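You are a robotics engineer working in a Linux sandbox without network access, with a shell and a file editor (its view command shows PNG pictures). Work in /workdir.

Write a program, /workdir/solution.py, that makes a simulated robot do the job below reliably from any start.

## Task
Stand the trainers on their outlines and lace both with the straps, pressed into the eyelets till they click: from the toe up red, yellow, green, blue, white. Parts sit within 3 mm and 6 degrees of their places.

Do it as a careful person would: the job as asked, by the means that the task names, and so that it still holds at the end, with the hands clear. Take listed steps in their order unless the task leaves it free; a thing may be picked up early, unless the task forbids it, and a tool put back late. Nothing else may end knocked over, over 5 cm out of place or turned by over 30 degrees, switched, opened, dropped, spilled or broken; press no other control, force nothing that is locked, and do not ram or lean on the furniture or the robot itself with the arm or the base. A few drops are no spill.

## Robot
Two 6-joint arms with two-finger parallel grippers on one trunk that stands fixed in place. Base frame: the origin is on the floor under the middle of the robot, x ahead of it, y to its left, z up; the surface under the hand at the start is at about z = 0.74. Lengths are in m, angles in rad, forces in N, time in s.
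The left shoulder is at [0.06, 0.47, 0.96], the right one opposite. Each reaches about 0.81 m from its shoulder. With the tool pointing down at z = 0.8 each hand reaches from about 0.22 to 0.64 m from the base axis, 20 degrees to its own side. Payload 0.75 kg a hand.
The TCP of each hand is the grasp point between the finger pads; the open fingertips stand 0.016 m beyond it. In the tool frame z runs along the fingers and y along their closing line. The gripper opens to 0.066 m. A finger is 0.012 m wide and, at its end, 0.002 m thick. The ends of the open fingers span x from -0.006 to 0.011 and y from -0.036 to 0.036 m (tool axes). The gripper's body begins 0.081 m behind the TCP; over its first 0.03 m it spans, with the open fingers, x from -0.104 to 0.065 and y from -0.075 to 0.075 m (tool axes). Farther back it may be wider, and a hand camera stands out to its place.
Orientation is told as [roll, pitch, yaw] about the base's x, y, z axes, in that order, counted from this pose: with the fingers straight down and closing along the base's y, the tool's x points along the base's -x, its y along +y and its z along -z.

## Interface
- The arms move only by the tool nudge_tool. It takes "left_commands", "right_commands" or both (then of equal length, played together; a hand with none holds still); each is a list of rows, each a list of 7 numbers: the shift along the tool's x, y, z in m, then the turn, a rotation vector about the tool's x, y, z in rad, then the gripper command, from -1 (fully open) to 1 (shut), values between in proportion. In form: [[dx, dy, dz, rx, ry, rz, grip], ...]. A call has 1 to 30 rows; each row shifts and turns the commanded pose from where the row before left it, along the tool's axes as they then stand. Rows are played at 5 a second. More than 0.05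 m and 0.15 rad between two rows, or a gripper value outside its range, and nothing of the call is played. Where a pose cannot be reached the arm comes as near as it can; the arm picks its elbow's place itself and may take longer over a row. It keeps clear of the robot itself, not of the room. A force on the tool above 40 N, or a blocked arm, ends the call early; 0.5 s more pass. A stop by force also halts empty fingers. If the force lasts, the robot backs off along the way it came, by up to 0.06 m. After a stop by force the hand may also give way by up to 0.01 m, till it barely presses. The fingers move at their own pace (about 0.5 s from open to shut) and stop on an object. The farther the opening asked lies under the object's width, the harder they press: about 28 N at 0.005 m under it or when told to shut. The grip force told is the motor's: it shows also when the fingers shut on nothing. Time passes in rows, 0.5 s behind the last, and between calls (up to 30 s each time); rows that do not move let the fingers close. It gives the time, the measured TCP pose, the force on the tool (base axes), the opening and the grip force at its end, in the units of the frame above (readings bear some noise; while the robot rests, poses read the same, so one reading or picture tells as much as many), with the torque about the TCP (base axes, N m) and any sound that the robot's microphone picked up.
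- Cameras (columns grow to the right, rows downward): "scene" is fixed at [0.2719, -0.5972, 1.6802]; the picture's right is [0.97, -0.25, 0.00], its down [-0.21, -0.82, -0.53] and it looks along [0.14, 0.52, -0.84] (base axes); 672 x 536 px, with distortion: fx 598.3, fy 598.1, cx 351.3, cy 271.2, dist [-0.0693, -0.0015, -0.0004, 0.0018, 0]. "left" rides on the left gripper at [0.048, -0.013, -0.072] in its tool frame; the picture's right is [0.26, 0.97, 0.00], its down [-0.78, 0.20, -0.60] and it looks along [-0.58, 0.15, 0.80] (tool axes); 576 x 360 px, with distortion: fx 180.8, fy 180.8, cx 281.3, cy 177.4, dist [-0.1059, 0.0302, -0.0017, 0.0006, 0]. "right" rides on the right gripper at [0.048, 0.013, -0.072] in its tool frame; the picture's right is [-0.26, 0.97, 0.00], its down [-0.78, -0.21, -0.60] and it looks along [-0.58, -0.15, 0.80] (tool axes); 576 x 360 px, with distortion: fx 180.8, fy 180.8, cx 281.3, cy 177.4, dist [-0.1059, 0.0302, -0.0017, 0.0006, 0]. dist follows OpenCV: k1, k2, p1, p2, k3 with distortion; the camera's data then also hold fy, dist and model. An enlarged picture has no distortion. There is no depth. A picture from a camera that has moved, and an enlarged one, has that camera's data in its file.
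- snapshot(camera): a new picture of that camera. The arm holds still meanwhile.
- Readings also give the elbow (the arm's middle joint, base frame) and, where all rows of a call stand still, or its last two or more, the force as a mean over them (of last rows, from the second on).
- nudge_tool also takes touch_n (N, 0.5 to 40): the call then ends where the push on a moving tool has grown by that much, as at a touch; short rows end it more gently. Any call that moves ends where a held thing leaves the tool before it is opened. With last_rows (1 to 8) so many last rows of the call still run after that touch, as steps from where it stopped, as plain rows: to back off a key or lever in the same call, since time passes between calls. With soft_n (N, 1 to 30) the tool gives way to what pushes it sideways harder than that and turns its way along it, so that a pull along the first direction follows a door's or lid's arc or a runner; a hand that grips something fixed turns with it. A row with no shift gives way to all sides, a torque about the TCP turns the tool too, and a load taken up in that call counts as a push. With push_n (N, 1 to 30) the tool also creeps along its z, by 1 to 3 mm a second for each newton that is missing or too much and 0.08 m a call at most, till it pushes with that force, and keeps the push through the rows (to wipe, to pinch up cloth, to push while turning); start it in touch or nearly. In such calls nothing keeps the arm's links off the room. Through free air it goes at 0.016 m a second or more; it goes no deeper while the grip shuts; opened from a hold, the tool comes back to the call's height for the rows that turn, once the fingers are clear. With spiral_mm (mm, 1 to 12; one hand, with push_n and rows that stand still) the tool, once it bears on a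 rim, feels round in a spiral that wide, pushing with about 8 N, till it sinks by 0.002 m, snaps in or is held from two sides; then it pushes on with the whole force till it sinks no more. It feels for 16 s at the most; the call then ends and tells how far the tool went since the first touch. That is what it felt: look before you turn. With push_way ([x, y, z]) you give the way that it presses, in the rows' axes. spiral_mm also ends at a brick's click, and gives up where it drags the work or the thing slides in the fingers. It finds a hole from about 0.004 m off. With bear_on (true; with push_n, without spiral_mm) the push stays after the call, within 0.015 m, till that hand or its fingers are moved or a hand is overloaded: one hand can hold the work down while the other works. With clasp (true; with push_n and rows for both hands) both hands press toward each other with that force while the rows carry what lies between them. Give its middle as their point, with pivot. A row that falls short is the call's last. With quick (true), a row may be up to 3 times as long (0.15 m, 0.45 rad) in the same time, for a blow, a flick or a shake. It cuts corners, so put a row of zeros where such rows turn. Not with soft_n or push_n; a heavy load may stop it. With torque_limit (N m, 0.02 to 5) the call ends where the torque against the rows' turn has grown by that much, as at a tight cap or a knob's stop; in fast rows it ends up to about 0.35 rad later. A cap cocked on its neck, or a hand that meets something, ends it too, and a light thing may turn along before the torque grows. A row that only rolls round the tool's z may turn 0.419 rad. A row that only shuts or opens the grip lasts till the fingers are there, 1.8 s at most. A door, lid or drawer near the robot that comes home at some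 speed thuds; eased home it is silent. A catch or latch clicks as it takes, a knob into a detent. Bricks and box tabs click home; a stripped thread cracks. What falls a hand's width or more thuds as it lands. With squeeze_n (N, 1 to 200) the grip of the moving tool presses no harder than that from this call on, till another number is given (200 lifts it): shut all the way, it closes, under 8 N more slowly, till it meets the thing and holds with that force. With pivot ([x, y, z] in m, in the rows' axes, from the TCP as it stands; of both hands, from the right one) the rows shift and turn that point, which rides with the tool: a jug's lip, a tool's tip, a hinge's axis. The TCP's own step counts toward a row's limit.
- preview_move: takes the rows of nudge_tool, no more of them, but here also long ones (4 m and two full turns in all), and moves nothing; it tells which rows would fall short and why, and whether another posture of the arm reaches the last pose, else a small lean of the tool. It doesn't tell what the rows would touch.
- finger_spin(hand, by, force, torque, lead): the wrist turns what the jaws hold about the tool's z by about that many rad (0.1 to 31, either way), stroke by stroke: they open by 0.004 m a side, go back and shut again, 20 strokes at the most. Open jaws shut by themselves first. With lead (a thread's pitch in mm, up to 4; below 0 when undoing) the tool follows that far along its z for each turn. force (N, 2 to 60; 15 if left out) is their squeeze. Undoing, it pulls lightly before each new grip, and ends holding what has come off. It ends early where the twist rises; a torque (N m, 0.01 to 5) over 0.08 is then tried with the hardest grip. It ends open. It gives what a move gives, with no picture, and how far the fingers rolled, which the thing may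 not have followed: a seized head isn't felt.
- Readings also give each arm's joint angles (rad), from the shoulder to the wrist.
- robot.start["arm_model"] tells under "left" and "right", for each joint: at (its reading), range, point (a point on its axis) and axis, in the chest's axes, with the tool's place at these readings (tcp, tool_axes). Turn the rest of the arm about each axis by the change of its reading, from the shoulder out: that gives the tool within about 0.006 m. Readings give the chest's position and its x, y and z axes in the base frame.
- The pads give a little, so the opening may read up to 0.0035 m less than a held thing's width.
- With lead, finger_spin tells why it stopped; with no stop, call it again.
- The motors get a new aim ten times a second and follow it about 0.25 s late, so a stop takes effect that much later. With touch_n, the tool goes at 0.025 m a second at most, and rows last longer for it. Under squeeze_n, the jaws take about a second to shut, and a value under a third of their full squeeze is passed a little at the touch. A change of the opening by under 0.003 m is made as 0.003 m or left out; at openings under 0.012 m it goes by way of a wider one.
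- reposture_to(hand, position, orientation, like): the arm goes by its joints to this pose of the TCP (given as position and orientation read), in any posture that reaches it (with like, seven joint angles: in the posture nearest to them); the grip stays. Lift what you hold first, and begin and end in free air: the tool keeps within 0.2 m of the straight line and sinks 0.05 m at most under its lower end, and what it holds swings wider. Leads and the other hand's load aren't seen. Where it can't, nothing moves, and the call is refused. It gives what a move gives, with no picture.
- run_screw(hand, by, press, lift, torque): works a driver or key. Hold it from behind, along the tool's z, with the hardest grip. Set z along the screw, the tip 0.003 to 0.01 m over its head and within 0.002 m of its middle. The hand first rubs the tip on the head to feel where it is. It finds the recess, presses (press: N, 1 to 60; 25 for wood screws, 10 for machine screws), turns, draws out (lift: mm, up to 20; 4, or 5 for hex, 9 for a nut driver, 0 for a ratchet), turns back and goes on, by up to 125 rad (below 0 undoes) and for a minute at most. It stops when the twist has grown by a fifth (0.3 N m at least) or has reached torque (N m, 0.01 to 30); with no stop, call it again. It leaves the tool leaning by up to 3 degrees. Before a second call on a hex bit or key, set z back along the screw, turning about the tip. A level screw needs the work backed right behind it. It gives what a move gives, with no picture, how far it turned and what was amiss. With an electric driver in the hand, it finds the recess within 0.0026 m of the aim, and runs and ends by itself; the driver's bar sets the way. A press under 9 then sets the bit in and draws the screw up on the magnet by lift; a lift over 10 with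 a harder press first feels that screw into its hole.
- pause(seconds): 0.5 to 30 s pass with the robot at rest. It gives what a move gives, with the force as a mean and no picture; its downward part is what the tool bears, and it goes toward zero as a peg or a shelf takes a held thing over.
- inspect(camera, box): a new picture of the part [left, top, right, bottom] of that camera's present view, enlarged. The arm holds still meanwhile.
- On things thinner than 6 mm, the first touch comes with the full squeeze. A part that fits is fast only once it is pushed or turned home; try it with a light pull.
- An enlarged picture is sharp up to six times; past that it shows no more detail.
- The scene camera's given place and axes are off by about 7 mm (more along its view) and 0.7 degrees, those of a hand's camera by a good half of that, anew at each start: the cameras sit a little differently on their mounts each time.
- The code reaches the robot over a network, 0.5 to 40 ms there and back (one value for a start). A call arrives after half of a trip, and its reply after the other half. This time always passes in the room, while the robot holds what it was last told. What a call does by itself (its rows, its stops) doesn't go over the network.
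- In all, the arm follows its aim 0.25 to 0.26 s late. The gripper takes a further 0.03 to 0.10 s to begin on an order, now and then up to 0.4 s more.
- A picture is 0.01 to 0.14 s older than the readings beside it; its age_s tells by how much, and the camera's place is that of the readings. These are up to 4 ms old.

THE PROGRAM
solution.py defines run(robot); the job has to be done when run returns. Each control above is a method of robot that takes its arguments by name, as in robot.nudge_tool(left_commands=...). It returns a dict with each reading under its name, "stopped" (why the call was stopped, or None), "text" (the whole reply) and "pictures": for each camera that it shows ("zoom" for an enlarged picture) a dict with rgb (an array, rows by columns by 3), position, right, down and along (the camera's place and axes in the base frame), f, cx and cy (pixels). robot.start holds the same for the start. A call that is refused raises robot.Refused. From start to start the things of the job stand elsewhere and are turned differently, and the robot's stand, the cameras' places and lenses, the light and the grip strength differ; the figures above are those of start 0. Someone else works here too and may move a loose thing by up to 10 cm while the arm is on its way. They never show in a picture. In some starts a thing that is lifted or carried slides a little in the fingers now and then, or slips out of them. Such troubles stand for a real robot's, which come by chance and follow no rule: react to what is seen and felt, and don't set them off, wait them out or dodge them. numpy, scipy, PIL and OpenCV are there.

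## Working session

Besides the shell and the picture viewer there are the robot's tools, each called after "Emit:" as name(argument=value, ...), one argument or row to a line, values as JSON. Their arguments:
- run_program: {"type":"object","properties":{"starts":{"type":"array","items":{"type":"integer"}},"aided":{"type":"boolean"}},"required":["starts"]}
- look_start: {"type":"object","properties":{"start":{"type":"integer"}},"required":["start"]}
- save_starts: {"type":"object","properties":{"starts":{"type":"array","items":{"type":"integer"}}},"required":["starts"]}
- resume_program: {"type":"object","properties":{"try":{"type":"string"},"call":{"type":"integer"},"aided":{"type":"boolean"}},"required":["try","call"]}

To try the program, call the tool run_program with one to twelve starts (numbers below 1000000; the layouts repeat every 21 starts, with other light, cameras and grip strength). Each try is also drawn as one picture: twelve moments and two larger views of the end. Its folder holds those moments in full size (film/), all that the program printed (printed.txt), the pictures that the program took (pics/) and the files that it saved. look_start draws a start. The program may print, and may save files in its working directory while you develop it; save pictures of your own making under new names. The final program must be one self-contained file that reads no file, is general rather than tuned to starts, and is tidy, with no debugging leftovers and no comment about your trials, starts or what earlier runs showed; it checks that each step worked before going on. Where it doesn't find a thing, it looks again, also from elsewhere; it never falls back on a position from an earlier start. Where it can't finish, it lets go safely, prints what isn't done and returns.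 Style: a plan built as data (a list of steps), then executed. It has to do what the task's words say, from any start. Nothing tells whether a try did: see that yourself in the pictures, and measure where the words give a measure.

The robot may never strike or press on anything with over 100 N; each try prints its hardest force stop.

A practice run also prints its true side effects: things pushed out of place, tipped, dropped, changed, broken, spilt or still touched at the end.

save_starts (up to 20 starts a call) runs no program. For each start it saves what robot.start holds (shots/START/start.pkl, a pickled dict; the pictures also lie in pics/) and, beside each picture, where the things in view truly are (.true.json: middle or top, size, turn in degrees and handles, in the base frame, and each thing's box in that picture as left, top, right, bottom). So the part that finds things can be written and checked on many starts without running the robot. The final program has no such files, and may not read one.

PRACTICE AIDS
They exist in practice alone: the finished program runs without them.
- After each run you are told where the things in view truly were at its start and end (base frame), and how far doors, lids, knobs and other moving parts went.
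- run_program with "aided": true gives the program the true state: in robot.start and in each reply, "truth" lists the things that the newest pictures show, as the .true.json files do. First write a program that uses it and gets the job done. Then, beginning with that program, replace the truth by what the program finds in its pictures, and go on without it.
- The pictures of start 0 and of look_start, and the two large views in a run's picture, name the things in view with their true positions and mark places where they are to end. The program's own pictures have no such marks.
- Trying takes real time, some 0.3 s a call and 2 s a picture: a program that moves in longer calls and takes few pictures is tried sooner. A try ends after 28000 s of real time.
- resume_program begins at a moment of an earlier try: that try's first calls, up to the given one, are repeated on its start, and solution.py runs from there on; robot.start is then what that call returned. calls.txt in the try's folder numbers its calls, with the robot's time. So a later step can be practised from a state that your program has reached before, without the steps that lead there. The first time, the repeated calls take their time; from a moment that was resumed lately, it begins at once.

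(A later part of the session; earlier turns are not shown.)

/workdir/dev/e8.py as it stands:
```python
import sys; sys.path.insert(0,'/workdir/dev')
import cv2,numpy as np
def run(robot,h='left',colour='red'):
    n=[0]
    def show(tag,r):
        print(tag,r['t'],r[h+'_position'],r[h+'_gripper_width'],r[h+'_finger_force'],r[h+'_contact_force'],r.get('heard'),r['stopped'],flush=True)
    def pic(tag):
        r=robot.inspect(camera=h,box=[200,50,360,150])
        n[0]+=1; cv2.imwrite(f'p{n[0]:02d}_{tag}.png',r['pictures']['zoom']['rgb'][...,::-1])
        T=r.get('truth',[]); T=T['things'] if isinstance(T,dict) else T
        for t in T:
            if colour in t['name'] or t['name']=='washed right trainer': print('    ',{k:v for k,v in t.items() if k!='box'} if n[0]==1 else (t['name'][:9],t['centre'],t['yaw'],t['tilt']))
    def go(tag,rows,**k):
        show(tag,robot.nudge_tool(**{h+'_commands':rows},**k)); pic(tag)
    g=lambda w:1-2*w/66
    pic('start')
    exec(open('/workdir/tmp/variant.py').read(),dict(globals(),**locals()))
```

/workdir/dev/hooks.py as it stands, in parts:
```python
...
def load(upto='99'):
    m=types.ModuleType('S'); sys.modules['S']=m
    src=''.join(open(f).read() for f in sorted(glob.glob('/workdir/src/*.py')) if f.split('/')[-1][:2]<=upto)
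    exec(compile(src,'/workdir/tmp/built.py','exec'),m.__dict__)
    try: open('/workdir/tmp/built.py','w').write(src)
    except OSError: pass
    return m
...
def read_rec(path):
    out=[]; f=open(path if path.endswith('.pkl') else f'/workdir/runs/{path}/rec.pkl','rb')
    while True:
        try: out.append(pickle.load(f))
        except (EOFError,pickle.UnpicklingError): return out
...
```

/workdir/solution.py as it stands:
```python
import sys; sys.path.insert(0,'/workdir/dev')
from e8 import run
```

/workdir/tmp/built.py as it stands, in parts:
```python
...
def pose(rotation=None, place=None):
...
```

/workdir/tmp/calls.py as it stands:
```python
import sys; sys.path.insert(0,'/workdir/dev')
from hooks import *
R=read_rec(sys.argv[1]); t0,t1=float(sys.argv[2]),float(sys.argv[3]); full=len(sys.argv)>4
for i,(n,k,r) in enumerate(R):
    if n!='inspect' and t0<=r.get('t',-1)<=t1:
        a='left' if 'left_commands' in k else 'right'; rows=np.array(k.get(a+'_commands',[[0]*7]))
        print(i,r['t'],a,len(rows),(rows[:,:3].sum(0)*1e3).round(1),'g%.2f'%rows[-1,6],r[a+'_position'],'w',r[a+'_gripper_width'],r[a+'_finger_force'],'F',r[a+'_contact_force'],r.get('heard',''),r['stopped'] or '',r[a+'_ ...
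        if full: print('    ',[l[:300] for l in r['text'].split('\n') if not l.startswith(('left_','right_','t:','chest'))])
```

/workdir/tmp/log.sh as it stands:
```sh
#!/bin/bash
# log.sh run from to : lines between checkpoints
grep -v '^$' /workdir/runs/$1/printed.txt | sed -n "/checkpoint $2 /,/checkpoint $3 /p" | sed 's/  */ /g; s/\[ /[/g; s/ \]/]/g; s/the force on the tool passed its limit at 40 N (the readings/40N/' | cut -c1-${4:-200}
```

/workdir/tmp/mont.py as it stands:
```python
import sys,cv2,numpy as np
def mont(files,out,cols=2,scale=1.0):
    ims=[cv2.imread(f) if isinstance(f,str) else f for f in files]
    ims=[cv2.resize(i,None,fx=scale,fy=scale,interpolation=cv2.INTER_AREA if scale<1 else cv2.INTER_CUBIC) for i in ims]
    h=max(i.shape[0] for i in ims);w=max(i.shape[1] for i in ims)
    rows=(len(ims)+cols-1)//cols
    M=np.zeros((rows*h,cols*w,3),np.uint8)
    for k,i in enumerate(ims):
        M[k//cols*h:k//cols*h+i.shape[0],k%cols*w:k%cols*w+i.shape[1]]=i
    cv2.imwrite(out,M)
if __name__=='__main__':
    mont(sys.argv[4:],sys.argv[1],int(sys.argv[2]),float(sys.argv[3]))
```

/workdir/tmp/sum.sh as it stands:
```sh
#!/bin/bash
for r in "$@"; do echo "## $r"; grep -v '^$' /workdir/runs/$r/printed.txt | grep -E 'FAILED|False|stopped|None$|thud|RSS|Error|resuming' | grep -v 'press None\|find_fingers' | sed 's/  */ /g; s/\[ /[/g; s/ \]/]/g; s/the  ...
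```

View /workdir/tmp/a.png

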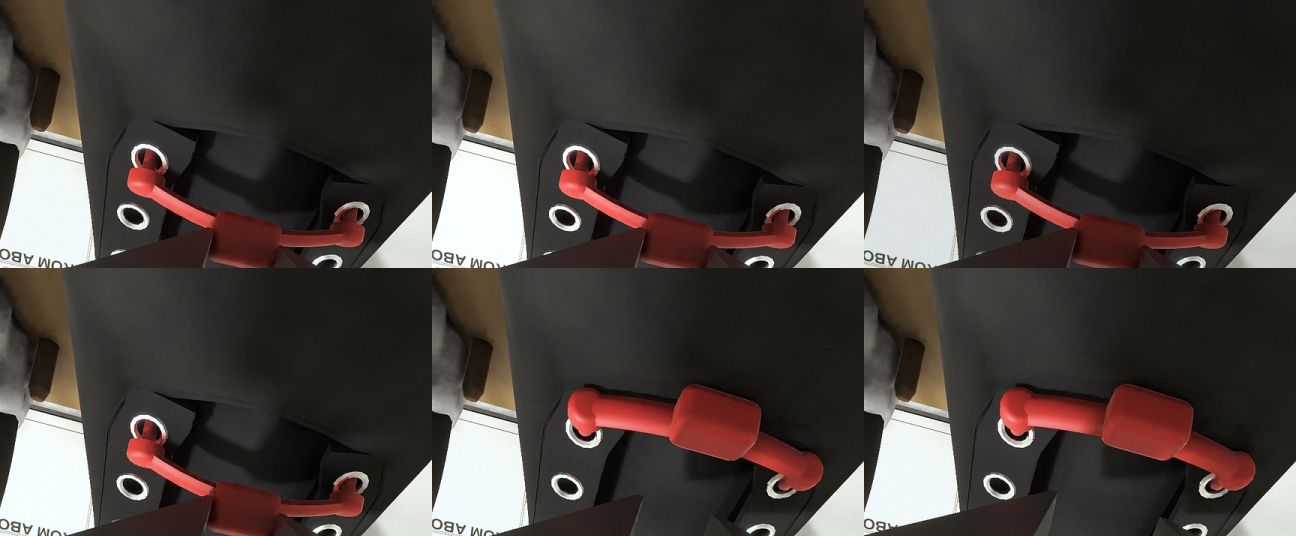

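```bash
cd /workdir; python - <<'EOF'
import sys; sys.path.insert(0,'/workdir/dev')
from hooks import *
import collections,re
C=collections.Counter()
for run in ('021_start21','021_start25','021_start33'):
  R=read_rec(run)
  for n,k,r in R:
    for l in r.get('text','').split('\n'):
        if not l.startswith(('left_','right_','t:','chest','left joints','right joints')): C[n+': '+re.sub(r'[-\d.]+','#',l)[:260]]+=1
for k,v in C.most_common(30): print(v,k)
L=pickle.load(open('runs/021_start24/moves.pkl','rb'))
for a in ('left','right'):
    M=[m for m in L if m[0]==a]
    for m in M[::12]: print(a,(m[4][:,0]*1e3).round(0),(m[4][:,1]*1e3).round(0))
EOF
```

```text
1019 nudge_tool: stops so far: #, the hardest at # N
849 inspect: # times; it has an f, cx and cy of its own
200 preview_move: every row is in reach
35 nudge_tool: heard: snap
26 pause: stops so far: #, the hardest at # N
15 nudge_tool: stopped in row # (right hand): the force on the tool passed its limit at # N (the readings are from after the stop); the commanded pose is now the measured one
8 nudge_tool: heard: pop
8 nudge_tool: stopped in row # (left hand): the force on the tool passed its limit at # N (the readings are from after the stop); the commanded pose is now the measured one
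4 preview_move: left hand would fall short: row # (row #: the arm is stretched; short by # m and # rad; another posture of the arm reaches the last pose)
2 nudge_tool: stopped in row # (left hand): the held thing left the tool; the commanded pose is now the measured one
2 preview_move: left hand would fall short: row #, # (row #: the arm is stretched; short by # m and # rad; another posture of the arm reaches the last pose)
1 nudge_tool: heard: thud
1 nudge_tool: stopped in row # (right hand): the held thing left the tool; the commanded pose is now the measured one
1 preview_move: left hand would fall short: row #, # (row #: joint # at its end (# is at the shoulder); short by # m and # rad; another posture of the arm reaches the last pose)
left [ -0. -11.  11.   2.  -6.  -3.] [ 3. 16.  7.  7.  4.  4.]
left [ -1. -25.   5.  13.  -4.  -9.] [ 2. 25. 10.  3.  3.  2.]
left [  1. -15.   6.  17.  -8.  -5.] [ 3. 21.  7.  4.  3.  3.]
left [ -1. -11.   5.   4.  -1.  -3.] [ 3. 22.  4.  3.  3.  2.]
left [-1. -7.  7.  7. -0. -3.] [ 3. 22.  2.  2.  3.  3.]
left [ -0. -12.   6.   7.   1.  -4.] [ 3. 22.  4.  2.  4.  2.]
left [ -0.  -5.  10.  13.   1. -10.] [ 3. 23.  6.  4.  7.  6.]
left [  1. -18.  15.  20.  -5.  -7.] [ 3. 21.  6.  4.  5.  5.]
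left [  1. -18.  15.  13.  -2.  -6.] [ 3. 25.  6.  7.  5.  6.]
right [-0. -6. -2. -0. -2.  1.] [ 3. 17.  9.  6.  5.  5.]
right [ -1. -25.  -3.  -8.  -5.   5.] [ 3. 26.  7.  2.  3.  2.]
right [-1. -6. -3. -3.  5. -1.] [ 2. 18.  5.  3.  5.  2.]
right [-1. -5. -5.  1.  1. -6.] [ 2. 18.  6.  3.  4.  4.]
right [ 0. -8. -4.  3.  1. -8.] [ 2. 18.  7.  2.  3.  2.]
right [ -1. -10.  -5.  -4.   3.  -2.] [ 2. 17.  7.  2.  4.  2.]
right [ 0. -7. -7. -5.  1.  0.] [ 4. 22.  6.  2.  4.  2.]
```

```bash
cd /workdir; cat > tmp/variant.py <<'EOF'
d=np.array([.0106,.0027,.0046,-.0096,.0188,.0052]); R=lambda k,w=0:[*map(float,d*k),g(w)]
go('zero',[R(-2),R(-1.7),R(0),R(0)])
go('pull3',[R(-.8),R(0),R(0)])
go('pull6',[R(-.8),R(0),R(0)])
go('zero',[R(1.6),R(0),R(0)])
for s in (8,4,2,1): go(f'sq{s}',[R(0)]*6,squeeze_n=s)
go('w24',[R(0,24)]*3)
go('tiny',[R(.01,24)]*4)
EOF
sed -i "s/if colour in t\['name'\] or t\['name'\]=='washed right trainer'/if colour in t['name'] and t['centre'][1]*(1 if h=='left' else -1)>-.03*(1 if h=='left' else -1)/; s/{k:v for k,v in t.items() if k!='box'} if n\[0\]==1 else //" dev/e8.py
```

```text
(no output)
```

Emit:
resume_program(
  try="021_start21",
  call=191,
  aided=true,
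)

```text
start 21: the program ran to its end; ended at 209 s after 21 calls; force stops 0; side effects: none; picture: runs/025_start21/film.png
truly, at the start (base frame, m): washed left trainer middle [0.566, -0.241, 0.801], turned 89.0 degrees; washed right trainer middle [0.59, 0.174, 0.801], turned 87.0 degrees; red lace strap middle [0.525, -0.363, 0.757], turned -90.0 degrees; yellow lace strap middle [0.605, -0.363, 0.757], turned -90.0 degrees; green lace strap middle [0.697, -0.355, 0.744], turned -44.0 degrees; blue lace strap middle [0.339, -0.15, 0.744], turned -175.0 degrees; white lace strap middle [0.356, -0.347, 0.744], turned 43.0 degrees; red lace strap middle [0.286, 0.176, 0.744], turned -124.0 degrees; yellow lace strap middle [0.735, 0.288, 0.744], turned 64.0 degrees; green lace strap middle [0.307, 0.299, 0.744], turned -9.0 degrees; blue lace strap middle [0.485, 0.303, 0.757], turned -90.0 degrees; white lace strap middle [0.386, 0.144, 0.744], turned -74.0 degrees; tongue of the washed right trainer middle [0.592, 0.175, 0.828], turned to -0.0 degrees (shut 0.0, open 50.0); tongue of the washed left trainer middle [0.568, -0.243, 0.828], turned to -0.0 degrees (shut 0.0, open 50.0); pleated air filter middle [0.435, -0.53, 0.75], turned -90.0 degrees; cartridge cap middle [0.6, -0.457, 0.753], turned -90.0 degrees
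truly, at the end (base frame, m): washed left trainer middle [0.56, -0.098, 0.813], turned 90.0 degrees; washed right trainer middle [0.562, 0.036, 0.813], turned 90.0 degrees; red lace strap middle [0.526, -0.099, 0.836], turned -90.0 degrees; yellow lace strap middle [0.605, -0.363, 0.757], turned -90.0 degrees; green lace strap middle [0.697, -0.355, 0.744], turned -44.0 degrees; blue lace strap middle [0.339, -0.15, 0.744], turned -175.0 degrees; white lace strap middle [0.356, -0.347, 0.744], turned 43.0 degrees; red lace strap middle [0.516, 0.038, 0.829], turned 88.0 degrees; yellow lace strap middle [0.735, 0.288, 0.744], turned 64.0 degrees; green lace strap middle [0.307, 0.299, 0.744], turned -9.0 degrees; blue lace strap middle [0.485, 0.303, 0.757], turned -90.0 degrees; white lace strap middle [0.386, 0.144, 0.744], turned -74.0 degrees; tongue of the washed right trainer middle [0.564, 0.037, 0.84], turned to -0.0 degrees (shut 0.0, open 50.0); tongue of the washed left trainer middle [0.562, -0.1, 0.84], turned to -0.0 degrees (shut 0.0, open 50.0); leaflet middle [0.849, -0.03, 0.882], turned -90.0 degrees; blue foam bottle middle [0.53, 0.415, 0.793], turned -90.0 degrees
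truly, parts that move: tongue of the washed right trainer turns from 0 (shut) to 50 (open) degrees: -0 at the start, -0 to -0 on the way, -0 at the end; tongue of the washed left trainer turns from 0 (shut) to 50 (open) degrees: -0 at the start, -0 to -0 on the way, -0 at the end
     ('red lace ', [0.527, 0.037, 0.836], 92.0, 0)
zero 196.5 [0.5145, 0.029, 0.8592] 0.0147 32.6 [-16.7, 24.4, 3.5] None None
     ('red lace ', [0.528, 0.037, 0.836], 92.0, 0)
pull3 197.6 [0.5145, 0.0287, 0.8602] 0.0147 32.9 [-10.9, 13.5, 1.0] None None
     ('red lace ', [0.528, 0.036, 0.837], 92.0, 1)
pull6 198.8 [0.5151, 0.0274, 0.8619] 0.0147 32.8 [-10.7, 13.6, -2.3] None None
     ('red lace ', [0.529, 0.035, 0.839], 92.0, 1)
zero 199.9 [0.5152, 0.0275, 0.8618] 0.0147 33.4 [-9.4, 8.7, 3.2] None None
     ('red lace ', [0.529, 0.035, 0.839], 92.0, 1)
sq8 201.7 [0.5152, 0.0274, 0.8618] 0.0155 8.8 [-11.3, 13.8, 3.1] None None
     ('red lace ', [0.529, 0.035, 0.839], 92.0, 1)
sq4 203.4 [0.5154, 0.0273, 0.8619] 0.0158 4.4 [-10.3, 14.2, 4.2] None None
     ('red lace ', [0.529, 0.035, 0.839], 92.0, 1)
sq2 205.2 [0.5156, 0.0273, 0.8619] 0.0158 4.3 [-9.7, 13.4, 3.9] None None
     ('red lace ', [0.529, 0.035, 0.839], 92.0, 1)
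sq1 206.9 [0.5157, 0.0273, 0.862] 0.0158 3.6 [-11.2, 14.0, 3.3] None None
     ('red lace ', [0.529, 0.035, 0.839], 92.0, 1)
w24 208.1 [0.5158, 0.0273, 0.862] 0.0238 0.0 [-3.7, 4.3, 3.0] pop None
     ('red lace ', [0.516, 0.038, 0.829], 88.0, 95)
tiny 209.5 [0.5159, 0.0272, 0.862] 0.0238 0.2 [-7.8, 10.4, 3.0] None None
     ('red lace ', [0.516, 0.038, 0.829], 88.0, 95)
```

```bash
cd /workdir; cat > tmp/variant.py <<'EOF'
d=np.array([.0106,.0027,.0046,-.0096,.0188,.0052]); R=lambda k,w=0:[*map(float,d*k),g(w)]
T=lambda *v:[*map(float,v),1]
toe=np.array([.59,0,-.81]); up=-np.array([.81,0,.59]); P=[.012-.04,0,.023-.017]
go('toe',[T(*toe*.005,0,0,0)]*2+[R(0)]*2)
go('heel',[T(*toe*-.005,0,0,0)]*4+[R(0)]*2)
go('mid',[T(*toe*.005,0,0,0)]*2+[R(0)]*2)
go('side',[T(0,.005,0,0,0,0)]*2+[R(0)]*2)
go('side2',[T(0,-.005,0,0,0,0)]*4+[R(0)]*2)
go('mid',[T(0,.005,0,0,0,0)]*2+[R(0)]*2)
go('roll',[T(0,0,0,0,.035,0)]*2+[R(0)]*2,pivot=P)
go('roll2',[T(0,0,0,0,-.035,0)]*4+[R(0)]*2,pivot=P)
go('mid',[T(0,0,0,0,.035,0)]*2+[R(0)]*2,pivot=P)
go('w24',[R(0,24)]*3)
go('tiny',[R(.01,24)]*4)
EOF
```

```text
(no output)
```

Emit:
resume_program(
  try="021_start21",
  call=191,
  aided=true,
)

```text
start 21: the program ran to its end; ended at 211 s after 23 calls; force stops 1, the hardest at 40 N; side effects: none; picture: runs/026_start21/film.png
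truly, at the start (base frame, m): washed left trainer middle [0.566, -0.241, 0.801], turned 89.0 degrees; washed right trainer middle [0.59, 0.174, 0.801], turned 87.0 degrees; red lace strap middle [0.525, -0.363, 0.757], turned -90.0 degrees; yellow lace strap middle [0.605, -0.363, 0.757], turned -90.0 degrees; green lace strap middle [0.697, -0.355, 0.744], turned -44.0 degrees; blue lace strap middle [0.339, -0.15, 0.744], turned -175.0 degrees; white lace strap middle [0.356, -0.347, 0.744], turned 43.0 degrees; red lace strap middle [0.286, 0.176, 0.744], turned -124.0 degrees; yellow lace strap middle [0.735, 0.288, 0.744], turned 64.0 degrees; green lace strap middle [0.307, 0.299, 0.744], turned -9.0 degrees; blue lace strap middle [0.485, 0.303, 0.757], turned -90.0 degrees; white lace strap middle [0.386, 0.144, 0.744], turned -74.0 degrees; tongue of the washed right trainer middle [0.592, 0.175, 0.828], turned to -0.0 degrees (shut 0.0, open 50.0); tongue of the washed left trainer middle [0.568, -0.243, 0.828], turned to -0.0 degrees (shut 0.0, open 50.0); pleated air filter middle [0.435, -0.53, 0.75], turned -90.0 degrees; cartridge cap middle [0.6, -0.457, 0.753], turned -90.0 degrees
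truly, at the end (base frame, m): washed left trainer middle [0.56, -0.098, 0.813], turned 90.0 degrees; washed right trainer middle [0.558, 0.038, 0.813], turned 91.0 degrees; red lace strap middle [0.526, -0.099, 0.836], turned -90.0 degrees; yellow lace strap middle [0.605, -0.363, 0.757], turned -90.0 degrees; green lace strap middle [0.697, -0.355, 0.744], turned -44.0 degrees; blue lace strap middle [0.339, -0.15, 0.744], turned -175.0 degrees; white lace strap middle [0.356, -0.347, 0.744], turned 43.0 degrees; red lace strap middle [0.512, 0.039, 0.829], turned 91.0 degrees; yellow lace strap middle [0.735, 0.288, 0.744], turned 64.0 degrees; green lace strap middle [0.307, 0.299, 0.744], turned -9.0 degrees; blue lace strap middle [0.485, 0.303, 0.757], turned -90.0 degrees; white lace strap middle [0.386, 0.144, 0.744], turned -74.0 degrees; tongue of the washed right trainer middle [0.56, 0.039, 0.84], turned to -0.0 degrees (shut 0.0, open 50.0); tongue of the washed left trainer middle [0.562, -0.1, 0.84], turned to -0.0 degrees (shut 0.0, open 50.0); leaflet middle [0.849, -0.03, 0.882], turned -90.0 degrees; blue foam bottle middle [0.53, 0.415, 0.793], turned -90.0 degrees
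truly, parts that move: tongue of the washed right trainer turns from 0 (shut) to 50 (open) degrees: -0 at the start, -0 to -0 on the way, -0 at the end; tongue of the washed left trainer turns from 0 (shut) to 50 (open) degrees: -0 at the start, -0 to -0 on the way, -0 at the end
     ('red lace ', [0.527, 0.037, 0.836], 92.0, 0)
toe 196.5 [0.5119, 0.0304, 0.8584] 0.0147 32.6 [18.4, -17.0, 14.0] None None
     ('red lace ', [0.526, 0.038, 0.836], 92.0, 0)
heel 198.1 [0.5144, 0.0294, 0.8585] 0.015 32.9 [-4.1, 3.4, 1.8] None stopped in row 6 (left hand): the force on the tool passed its limit at 40 N (the readings are from after the stop); the commanded pose is now the measured one
     ('red lace ', [0.528, 0.037, 0.836], 92.0, 0)
mid 199.5 [0.5111, 0.0305, 0.8584] 0.0147 32.8 [16.4, -19.1, -1.9] None None
     ('red lace ', [0.525, 0.038, 0.836], 92.0, 0)
side 200.8 [0.5085, 0.0339, 0.86] 0.0147 33.0 [22.9, -29.0, -4.1] None None
     ('red lace ', [0.523, 0.041, 0.837], 92.0, 1)
side2 202.6 [0.5105, 0.0274, 0.8614] 0.015 33.0 [-11.6, 24.7, 2.1] None None
     ('red lace ', [0.524, 0.036, 0.839], 92.0, 2)
mid 203.9 [0.5097, 0.0301, 0.8586] 0.0147 33.2 [13.6, -16.6, 0.1] None None
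     ('red lace ', [0.524, 0.038, 0.836], 92.0, 0)
roll 205.3 [0.5103, 0.0317, 0.8592] 0.0147 33.1 [7.0, -1.5, -3.1] None None
     ('red lace ', [0.524, 0.039, 0.836], 92.0, 0)
roll2 207.1 [0.5092, 0.03, 0.8624] 0.0147 32.7 [3.4, -3.7, 2.5] None None
     ('red lace ', [0.525, 0.038, 0.84], 92.0, 1)
mid 208.4 [0.5084, 0.0311, 0.8586] 0.0147 32.3 [3.7, -0.9, -1.5] None None
     ('red lace ', [0.524, 0.039, 0.836], 92.0, 0)
w24 209.6 [0.5055, 0.03, 0.8568] 0.0238 0.0 [2.1, -0.4, -1.4] pop None
     ('red lace ', [0.512, 0.039, 0.829], 91.0, 95)
tiny 210.9 [0.5054, 0.0299, 0.8568] 0.0238 0.0 [1.2, -0.2, -1.3] None None
     ('red lace ', [0.512, 0.039, 0.829], 91.0, 95)
```

```bash
cd /workdir; python tmp/calls.py 021_start21 129 138; python - <<'EOF'
import sys; sys.path.insert(0,'/workdir/dev')
from hooks import *
R=read_rec('021_start21')
for i in range(136,146):
    if 'right_commands' in R[i][1]: print(i,np.array(R[i][1]['right_commands']).round(5)[0])
EOF
```

```text
135 129.0 right 2 [ 8.9 -0.1  3.7] g1.00 [0.525, -0.1067, 0.8687] w 0.0147 32.6 F [3.4, 3.9, 6.2]   
137 130.2 right 2 [-26.3   4.6 -16.9] g1.00 [0.5259, -0.1055, 0.8687] w 0.0147 32.5 F [-3.6, -2.1, -6.7]   
139 131.9 right 5 [32.8 -7.  26. ] g1.00 [0.5263, -0.106, 0.8605] w 0.0147 32.9 F [1.3, 3.0, 7.4]   
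141 133.0 right 2 [ 8.8 -2.6  5.4] g1.00 [0.5262, -0.1061, 0.8596] w 0.0147 32.9 F [5.4, 6.4, 12.4]   
142 133.9 right 2 [ 8.8 -2.6  5.5] g1.00 [0.5256, -0.1063, 0.8588] w 0.0147 32.8 F [3.1, 4.9, 16.4] snap  
143 134.6 right 1 [-21.5   4.4 -16.7] g1.00 [0.5253, -0.1061, 0.8588] w 0.0147 33.0 F [1.8, -0.6, 2.5]   
144 135.5 right 1 [0. 0. 0.] g0.28 [0.5245, -0.1072, 0.8582] w 0.0238 0.2 F [0.0, -0.4, 2.2]   
145 137.1 right 5 [ -9.1  -1.  -37.8] g0.28 [0.5062, -0.1096, 0.8732] w 0.0238 0.0 F [13.0, 14.8, -6.5]   
137 [-0.0263  0.0046 -0.0169 -0.0386 -0.0097  0.0277  1.    ]
139 [ 0.0273 -0.0071  0.0199  0.0326  0.0328 -0.0334  1.    ]
141 [ 0.0088 -0.0026  0.0054  0.0115  0.0179 -0.0034  1.    ]
142 [ 0.0088 -0.0026  0.0055  0.0116  0.0178 -0.0033  1.    ]
143 [-0.0215  0.0044 -0.0168 -0.0223 -0.0402  0.0145  1.    ]
144 [0.     0.     0.     0.     0.     0.     0.2818]
145 [-0.0096 -0.0002 -0.0192 -0.0061 -0.0154  0.0183  0.2818]
```

```bash
cd /workdir; cat > tmp/variant.py <<'EOF'
d=np.array([0.0088,-0.0026,0.0055,0.0116,0.0178,-0.0033]); R=lambda k,w=0:[*map(float,d*k),g(w)]
go('zero',[R(-2),R(-1.5),R(0),R(0)])
for i in range(4): go('pull',[R(-.6),R(0),R(0)])
go('zero',[R(2.4),R(0),R(0)])
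go('w24',[R(0,24)]*3)
EOF
sed -i "s/if colour in t\['name'\] and/if (colour in t['name'] or t['name'].startswith('washed')) and/" dev/e8.py
echo "import sys; sys.path.insert(0,'/workdir/dev'); import e8
def run(robot): e8.run(robot,'right')" > solution.py
```

```text
(no output)
```

Emit:
resume_program(
  try="021_start21",
  call=142,
  aided=true,
)

```text
start 21: the program ran to its end; ended at 143 s after 15 calls; force stops 0; side effects: none; picture: runs/027_start21/film.png
truly, at the start (base frame, m): washed left trainer middle [0.566, -0.241, 0.801], turned 89.0 degrees; washed right trainer middle [0.59, 0.174, 0.801], turned 87.0 degrees; red lace strap middle [0.525, -0.363, 0.757], turned -90.0 degrees; yellow lace strap middle [0.605, -0.363, 0.757], turned -90.0 degrees; green lace strap middle [0.697, -0.355, 0.744], turned -44.0 degrees; blue lace strap middle [0.339, -0.15, 0.744], turned -175.0 degrees; white lace strap middle [0.356, -0.347, 0.744], turned 43.0 degrees; red lace strap middle [0.286, 0.176, 0.744], turned -124.0 degrees; yellow lace strap middle [0.735, 0.288, 0.744], turned 64.0 degrees; green lace strap middle [0.307, 0.299, 0.744], turned -9.0 degrees; blue lace strap middle [0.485, 0.303, 0.757], turned -90.0 degrees; white lace strap middle [0.386, 0.144, 0.744], turned -74.0 degrees; tongue of the washed right trainer middle [0.592, 0.175, 0.828], turned to -0.0 degrees (shut 0.0, open 50.0); tongue of the washed left trainer middle [0.568, -0.243, 0.828], turned to -0.0 degrees (shut 0.0, open 50.0); pleated air filter middle [0.435, -0.53, 0.75], turned -90.0 degrees; cartridge cap middle [0.6, -0.457, 0.753], turned -90.0 degrees
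truly, at the end (base frame, m): washed left trainer middle [0.561, -0.096, 0.813], turned 90.0 degrees; washed right trainer middle [0.562, 0.036, 0.813], turned 90.0 degrees; red lace strap middle [0.527, -0.097, 0.836], turned -91.0 degrees; yellow lace strap middle [0.605, -0.363, 0.757], turned -90.0 degrees; green lace strap middle [0.697, -0.355, 0.744], turned -44.0 degrees; blue lace strap middle [0.339, -0.15, 0.744], turned -175.0 degrees; white lace strap middle [0.356, -0.347, 0.744], turned 43.0 degrees; red lace strap middle [0.286, 0.176, 0.744], turned -124.0 degrees; yellow lace strap middle [0.735, 0.288, 0.744], turned 64.0 degrees; green lace strap middle [0.307, 0.299, 0.744], turned -9.0 degrees; blue lace strap middle [0.485, 0.303, 0.757], turned -90.0 degrees; white lace strap middle [0.386, 0.144, 0.744], turned -74.0 degrees; tongue of the washed left trainer middle [0.563, -0.098, 0.84], turned to -0.0 degrees (shut 0.0, open 50.0); tongue of the washed right trainer middle [0.563, 0.037, 0.84], turned to -0.0 degrees (shut 0.0, open 50.0); leaflet middle [0.849, -0.03, 0.882], turned -90.0 degrees; cartridge cap middle [0.6, -0.457, 0.753], turned -90.0 degrees
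truly, parts that move: tongue of the washed right trainer turns from 0 (shut) to 50 (open) degrees: -0 at the start, -0 to -0 on the way, -0 at the end; tongue of the washed left trainer turns from 0 (shut) to 50 (open) degrees: -0 at the start, -0 to -0 on the way, -0 at the end
     ('washed le', [0.56, -0.098, 0.813], 90.0, 0)
     ('red lace ', [0.526, -0.099, 0.836], -90.0, 0)
zero 135.3 [0.527, -0.1053, 0.86] 0.0147 33.1 [-2.2, -2.4, 1.6] None None
     ('washed le', [0.561, -0.097, 0.814], 90.0, 0)
     ('red lace ', [0.527, -0.099, 0.837], -90.0, 0)
pull 136.4 [0.5275, -0.1052, 0.8603] 0.0147 32.9 [-11.9, -11.7, -1.9] None None
     ('washed le', [0.562, -0.097, 0.815], 91.0, 1)
     ('red lace ', [0.528, -0.099, 0.838], -90.0, 1)
pull 137.6 [0.5286, -0.1048, 0.8614] 0.0147 32.9 [-10.2, -12.0, -4.1] None None
     ('washed le', [0.563, -0.096, 0.815], 90.0, 1)
     ('red lace ', [0.529, -0.098, 0.839], -90.0, 1)
pull 138.7 [0.5295, -0.1037, 0.8634] 0.0147 33.3 [-9.8, -11.0, -5.8] None None
     ('washed le', [0.563, -0.096, 0.817], 90.0, 2)
     ('red lace ', [0.53, -0.097, 0.841], -90.0, 2)
pull 139.8 [0.5303, -0.1027, 0.8652] 0.0147 33.2 [-7.4, -8.4, -7.7] None None
     ('washed le', [0.564, -0.095, 0.819], 90.0, 2)
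     ('red lace ', [0.531, -0.096, 0.843], -91.0, 2)
zero 141.0 [0.5297, -0.1032, 0.8639] 0.0147 32.8 [4.5, 5.8, 1.9] None None
     ('washed le', [0.563, -0.095, 0.817], 90.0, 2)
     ('red lace ', [0.53, -0.096, 0.841], -91.0, 2)
w24 143.2 [0.5296, -0.1032, 0.8638] 0.0238 0.1 [-0.9, -2.1, 0.4] None None
     ('washed le', [0.561, -0.096, 0.813], 90.0, 0)
     ('red lace ', [0.527, -0.097, 0.836], -91.0, 0)
```

```bash
cd /workdir
bash tmp/log.sh 021_start22 9 10 150 | head -24; ls runs/021_start22 | grep -E '_4(0|1|2|3)[0-9]s_green'
```

```text
== checkpoint 9 call 345 t 394.3
399s scene_hints green strap of the right trainer [[(0.494), (0.346)], [(0.502), (0.524)], [(0.386), (0.504)], [(0.729), (0.581)]]
404s seek_near True sup 0.97/167 [0.5 0.349 0.745] yaw-3 up[-0.05 -1. 0.01]
404s choose_grasp S-ends slant66 lean0 flip1 askew21 trouble 0.46
408s track True sup 0.96/232 [0.5 1.7 -45.1] [0.6 -1.8 0.7]
410s track True sup 0.95/231 [-2. -0.8 -24.8] [0.4 -0.9 0.6]
411s track True sup 0.95/229 [-1.5 -0.1 -19.4] [-0.5 -0.6 0.]
414s take False w0.0
420s seek_near True sup 0.98/169 [0.5 0.348 0.745] yaw-3 up[-0.05 -1. 0.01]
420s choose_grasp S-hgt slant90 lean-28 flip-1 askew22 trouble 0.46
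424s track True sup 0.89/141 [1.1 -1.5 -41.8] [0.8 -0.6 0.2]
425s track True sup 0.86/119 [-0.9 -2.6 -23.4] [0.4 -0.9 0.7]
426s track True sup 0.86/123 [-0.6 -2.7 -21.6] [-0. -1.3 0.3]
427s track True sup 0.87/124 [-0.6 -2.7 -21.5] [0. -1.6 0.4]
429s note left stopped in row 6 (left hand): 40N F [-11.1 3.6 2.]
430s take False w0.0
436s seek_near True sup 0.97/175 [0.5 0.348 0.745] yaw-3 up[-0.05 -1. 0.01]
436s choose_grasp S-ends slant54 lean0 flip-1 askew10 trouble 0.63
442s track False sup 0.44/113 [0.8 -0.8 -36.9] [-0.6 -1.4 0.1]
442s take False w26.0
450s seek_near True sup 0.97/172 [0.5 0.348 0.744] yaw-3 up[-0.05 -1. 0.01]
450s choose_grasp S-ends slant66 lean0 flip1 askew10 trouble 0.71
455s track True sup 0.97/277 [4.3 0.7 -44.2] [0.4 -0.8 0.2]
456s track True sup 0.95/269 [0.4 -0.8 -25.] [0. -0.4 0.2]
o151_404s_green_seek97.jpg
o152_408s_green_track96.jpg
o153_410s_green_track95.jpg
o154_411s_green_track95.jpg
o155_420s_green_seek98.jpg
o156_424s_green_track89.jpg
o157_425s_green_track86.jpg
o158_426s_green_track86.jpg
o159_427s_green_track87.jpg
o160_436s_green_seek97.jpg
```

```bash
cd /workdir; bash tmp/sum.sh 021_start33 | cut -c1-120 | head -60; bash tmp/log.sh 021_start34 1 2 170 | head -60
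```

```text
## 021_start33
187s put_aside False [0.369 0.191 0.748] yaw-40 up[-0.33 -0.38 0.86]
276s note left stopped in row 6 (left hand): 40N F [17.3 -7.4 4.3]
277s note left stopped in row 4 (left hand): 40N F [-26.7 9.5 -7.4]
349s note left stopped in row 2 (left hand): 40N F [-12.9 17.2 -0.6]
352s thread False [-3.2 5.2 21.4] [-35.1 0.4 -1.2] F[14.9 -22.8 -5.4]
370s put_aside False [0.365 0.194 0.745] yaw-39 up[-0.52 -0.63 0.58]
481s track False sup 0.00/0 [0.1 -1. -23.1] [-0.2 -0.2 0.2]
481s take False w20.7
561s note left stopped in row 2 (left hand): 40N F [-7.7 11.6 0.1]
565s thread False [-1.2 1.6 8.9] [-30.3 0.7 -0.1] F[16.7 -24.7 -4.5]
582s put_aside False [0.368 0.194 0.745] yaw-160 up[-0.28 0.77 0.57]
642s note right stopped in row 4 (right hand): the force on the tool passed its limit at 40 N (the reading F [3.7 0.1 -0
643s note right stopped in row 3 (right hand): the force on the tool passed its limit at 40 N (the reading F [-4.1 -2. 4
648s measure None
648s thread False [-4.4 10.4 6.1] [1.4 1.1 -0.5] F[3.9 3.3 6.6]
662s note right stopped in row 4 (right hand): the force on the tool passed its limit at 40 N (the reading F [2.6 0.1 -2
663s note right stopped in row 3 (right hand): the force on the tool passed its limit at 40 N (the reading F [-0.6 -0.2 
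664s note right stopped in row 3 (right hand): the force on the tool passed its limit at 40 N (the reading F [1.5 -0.4 -
666s note right stopped in row 4 (right hand): the held thing left the tool; the commanded pose is now the F [-0.5 0. 0.
666s measure None
666s thread False [-233.4 19.2 -25.6] [2.7 -0.8 71.1] F[-0.5 0. 0.9]
683s note right stopped in row 5 (right hand): the force on the tool passed its limit at 40 N (the reading F [4. 0.7 -2.
684s note right stopped in row 4 (right hand): the force on the tool passed its limit at 40 N (the reading F [1.6 -1.3 3
689s measure None
689s thread False [0.2 11.9 14.4] [0.5 0.5 -0.] F[3.1 3.8 5.5]
707s note right stopped in row 5 (right hand): the force on the tool passed its limit at 40 N (the reading F [8.9 2.1 -1
714s note right stopped in row 4 (right hand): the force on the tool passed its limit at 40 N (the reading F [10.9 3. 0.
725s check_hold False w0.0 nofit [-0.5 0.3 3.2] [-0. -0.1 -0.3]
725s put_aside False [0.555 -0.339 0.759] yaw161 up[0. 0. 1.]
741s note right stopped in row 4 (right hand): the force on the tool passed its limit at 40 N (the reading F [3.3 1.2 -2
743s note right stopped in row 4 (right hand): the force on the tool passed its limit at 40 N (the reading F [10.7 -2. -
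744s note right stopped in row 3 (right hand): the force on the tool passed its limit at 40 N (the reading F [2. 0.9 -1.
745s note right stopped in row 3 (right hand): the force on the tool passed its limit at 40 N (the reading F [4.2 0.3 0.
745s thread FAILED a move was stopped: stopped in row 3 (right hand): 40N are from after the stop); the commanded pose i
STEP FAILED 10 a move was stopped: stopped in row 3 (right hand): 40N are from after the stop); the commanded pose is no
771s is_free False [0.339 0.211 0.788] yaw-146 up[0.58 -0.27 -0.77]
790s put_aside False [0.368 0.197 0.748] yaw140 up[-0.32 -0.39 0.86]
855s seek_near False sup 0.28/30 
873s seek_near False sup 0.37/38 
877s seek_near False sup 0.22/40 
956s seek_near False sup 0.23/14 
978s seek_near False sup 0.32/23 
981s seek_near False sup 0.30/25 
984s is_free False [0.61 0.379 0.785] yaw141 up[-0.06 0.28 -0.96]
984s is_free False [0.613 0.383 0.786] yaw126 up[-0.14 0.19 -0.97]
984s is_free False [0.611 0.389 0.785] yaw51 up[-0.15 0.13 -0.98]
984s is_free False [0.61 0.387 0.785] yaw36 up[-0.12 0.16 -0.98]
984s is_free False [0.61 0.381 0.786] yaw111 up[-0.09 0.21 -0.97]
996s take False w0.0
1015s is_free False [0.359 0.217 0.785] yaw-70 up[0.07 -0.2 -0.98]
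1067s is_seated False [-0.2 -0.6 1.] [14.4 0.1 1.] sup 0.73/163
STEP FAILED 13 the white strap of the right trainer has not stayed in
RSS MB 281 cpu 154.3537
== checkpoint 1 call 17 t 12.8
28s find [-69.8 -140.6 -13.5] [-0.3 -0.1 1.6]
28s learn_offsets [-0. 0.5 -0.8 -2.6 -1. 0.9] [0.5716 -0.1057 0.7533] -0.9 n=4
35s take True w0.017 32.6N [-0.6 -0.1 -1.4] [0.2 -0.6 -0.2]
37s carry_to True z6 [-0.7 -0.3 -7.3] [-0.1 0.5 -0.4] grip [-0.5 -0.2 -1.5] [0.3 -0.2 -0.4]
39s carry_to True z51 [-0.5 0.3 0.2] [0.2 0. 0.2] grip [-0.5 -0.2 -1.5] [0.3 -0.2 -0.4]
41s carry_to True z52 [-2.6 -1.6 -8.5] [-0.4 0.6 0.3] grip [-0.5 -0.1 -1.5] [0.4 -0.3 -0.3]
42s carry_to True z44 [-1.3 0.1 -0.9] [-0.3 0.2 0.4] grip [-0.5 -0.2 -1.6] [0.5 -0.4 -0.3]
44s carry_to True z38 [0.4 -2. -3.4] [-0.5 -0.1 -0.] grip [-0.5 -0.2 -1.6] [0.5 -0.5 -0.3]
45s carry_to True z33 [0.5 -0.5 -0.1] [0.2 0. -0.] grip [-0.6 -0.2 -1.6] [0.5 -0.5 -0.3]
47s carry_to True z-6 [2.4 -0.2 3.4] [0.1 -0. -0.2] grip [-0.6 -0.2 -1.6] [0.7 -0.6 -0.3]
53s find [1.3 -0.7 -1.9] [-0.3 -0. -0.3]
== checkpoint 2 call 65 t 59.6
```

```bash
cd /workdir; wc -l src/*.py dev/*.py; ls tmp; cat solution.py
```

```text
   105 src/10_geometry.py
   171 src/20_shapes.py
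   262 src/30_vision.py
   311 src/40_arm.py
    46 src/50_calibration.py
   111 src/60_spotting.py
   171 src/70_trainer.py
    53 src/75_grasps.py
   302 src/80_strap.py
    40 src/90_main.py
    68 dev/ba_eye.py
    31 dev/calib.py
    64 dev/e1.py
    47 dev/e2.py
    13 dev/e3.py
    10 dev/e4.py
    24 dev/e5.py
    37 dev/e6.py
    32 dev/e7.py
    17 dev/e8.py
     7 dev/ed.py
    60 dev/hooks.py
   123 dev/lib.py
    95 dev/strap.py
    74 dev/tracer.py
  2274 total
__pycache__
a.png
b.png
ba2.py
board.png
body.py
built.py
calls.py
crop.py
d2.py
dbg1.py
edit1.py
edit2.py
f1.py
f2.py
f3.py
f4.py
fl.py
fl12.png
fl13.png
fl17.png
fl18.png
fl4.png
fl8.png
k.pkl
k.py
knots.npy
log.sh
m.jpg
m.png
mem.py
mont.py
mount.py
o.txt
plan.py
pops.py
pops2.py
q.py
r1.py
r2.py
r3.py
r4.py
r5.py
rec.pkl
rp
rp1.py
shoeviews.pkl
sp.py
sp1.png
sp2.png
sp3.png
sum.sh
survey.py
sv0.png
sv1.png
sv2.png
sv3.png
sv4.png
t.py
target.py
variant.py
import sys; sys.path.insert(0,'/workdir/dev'); import e8
def run(robot): e8.run(robot,'right')
```

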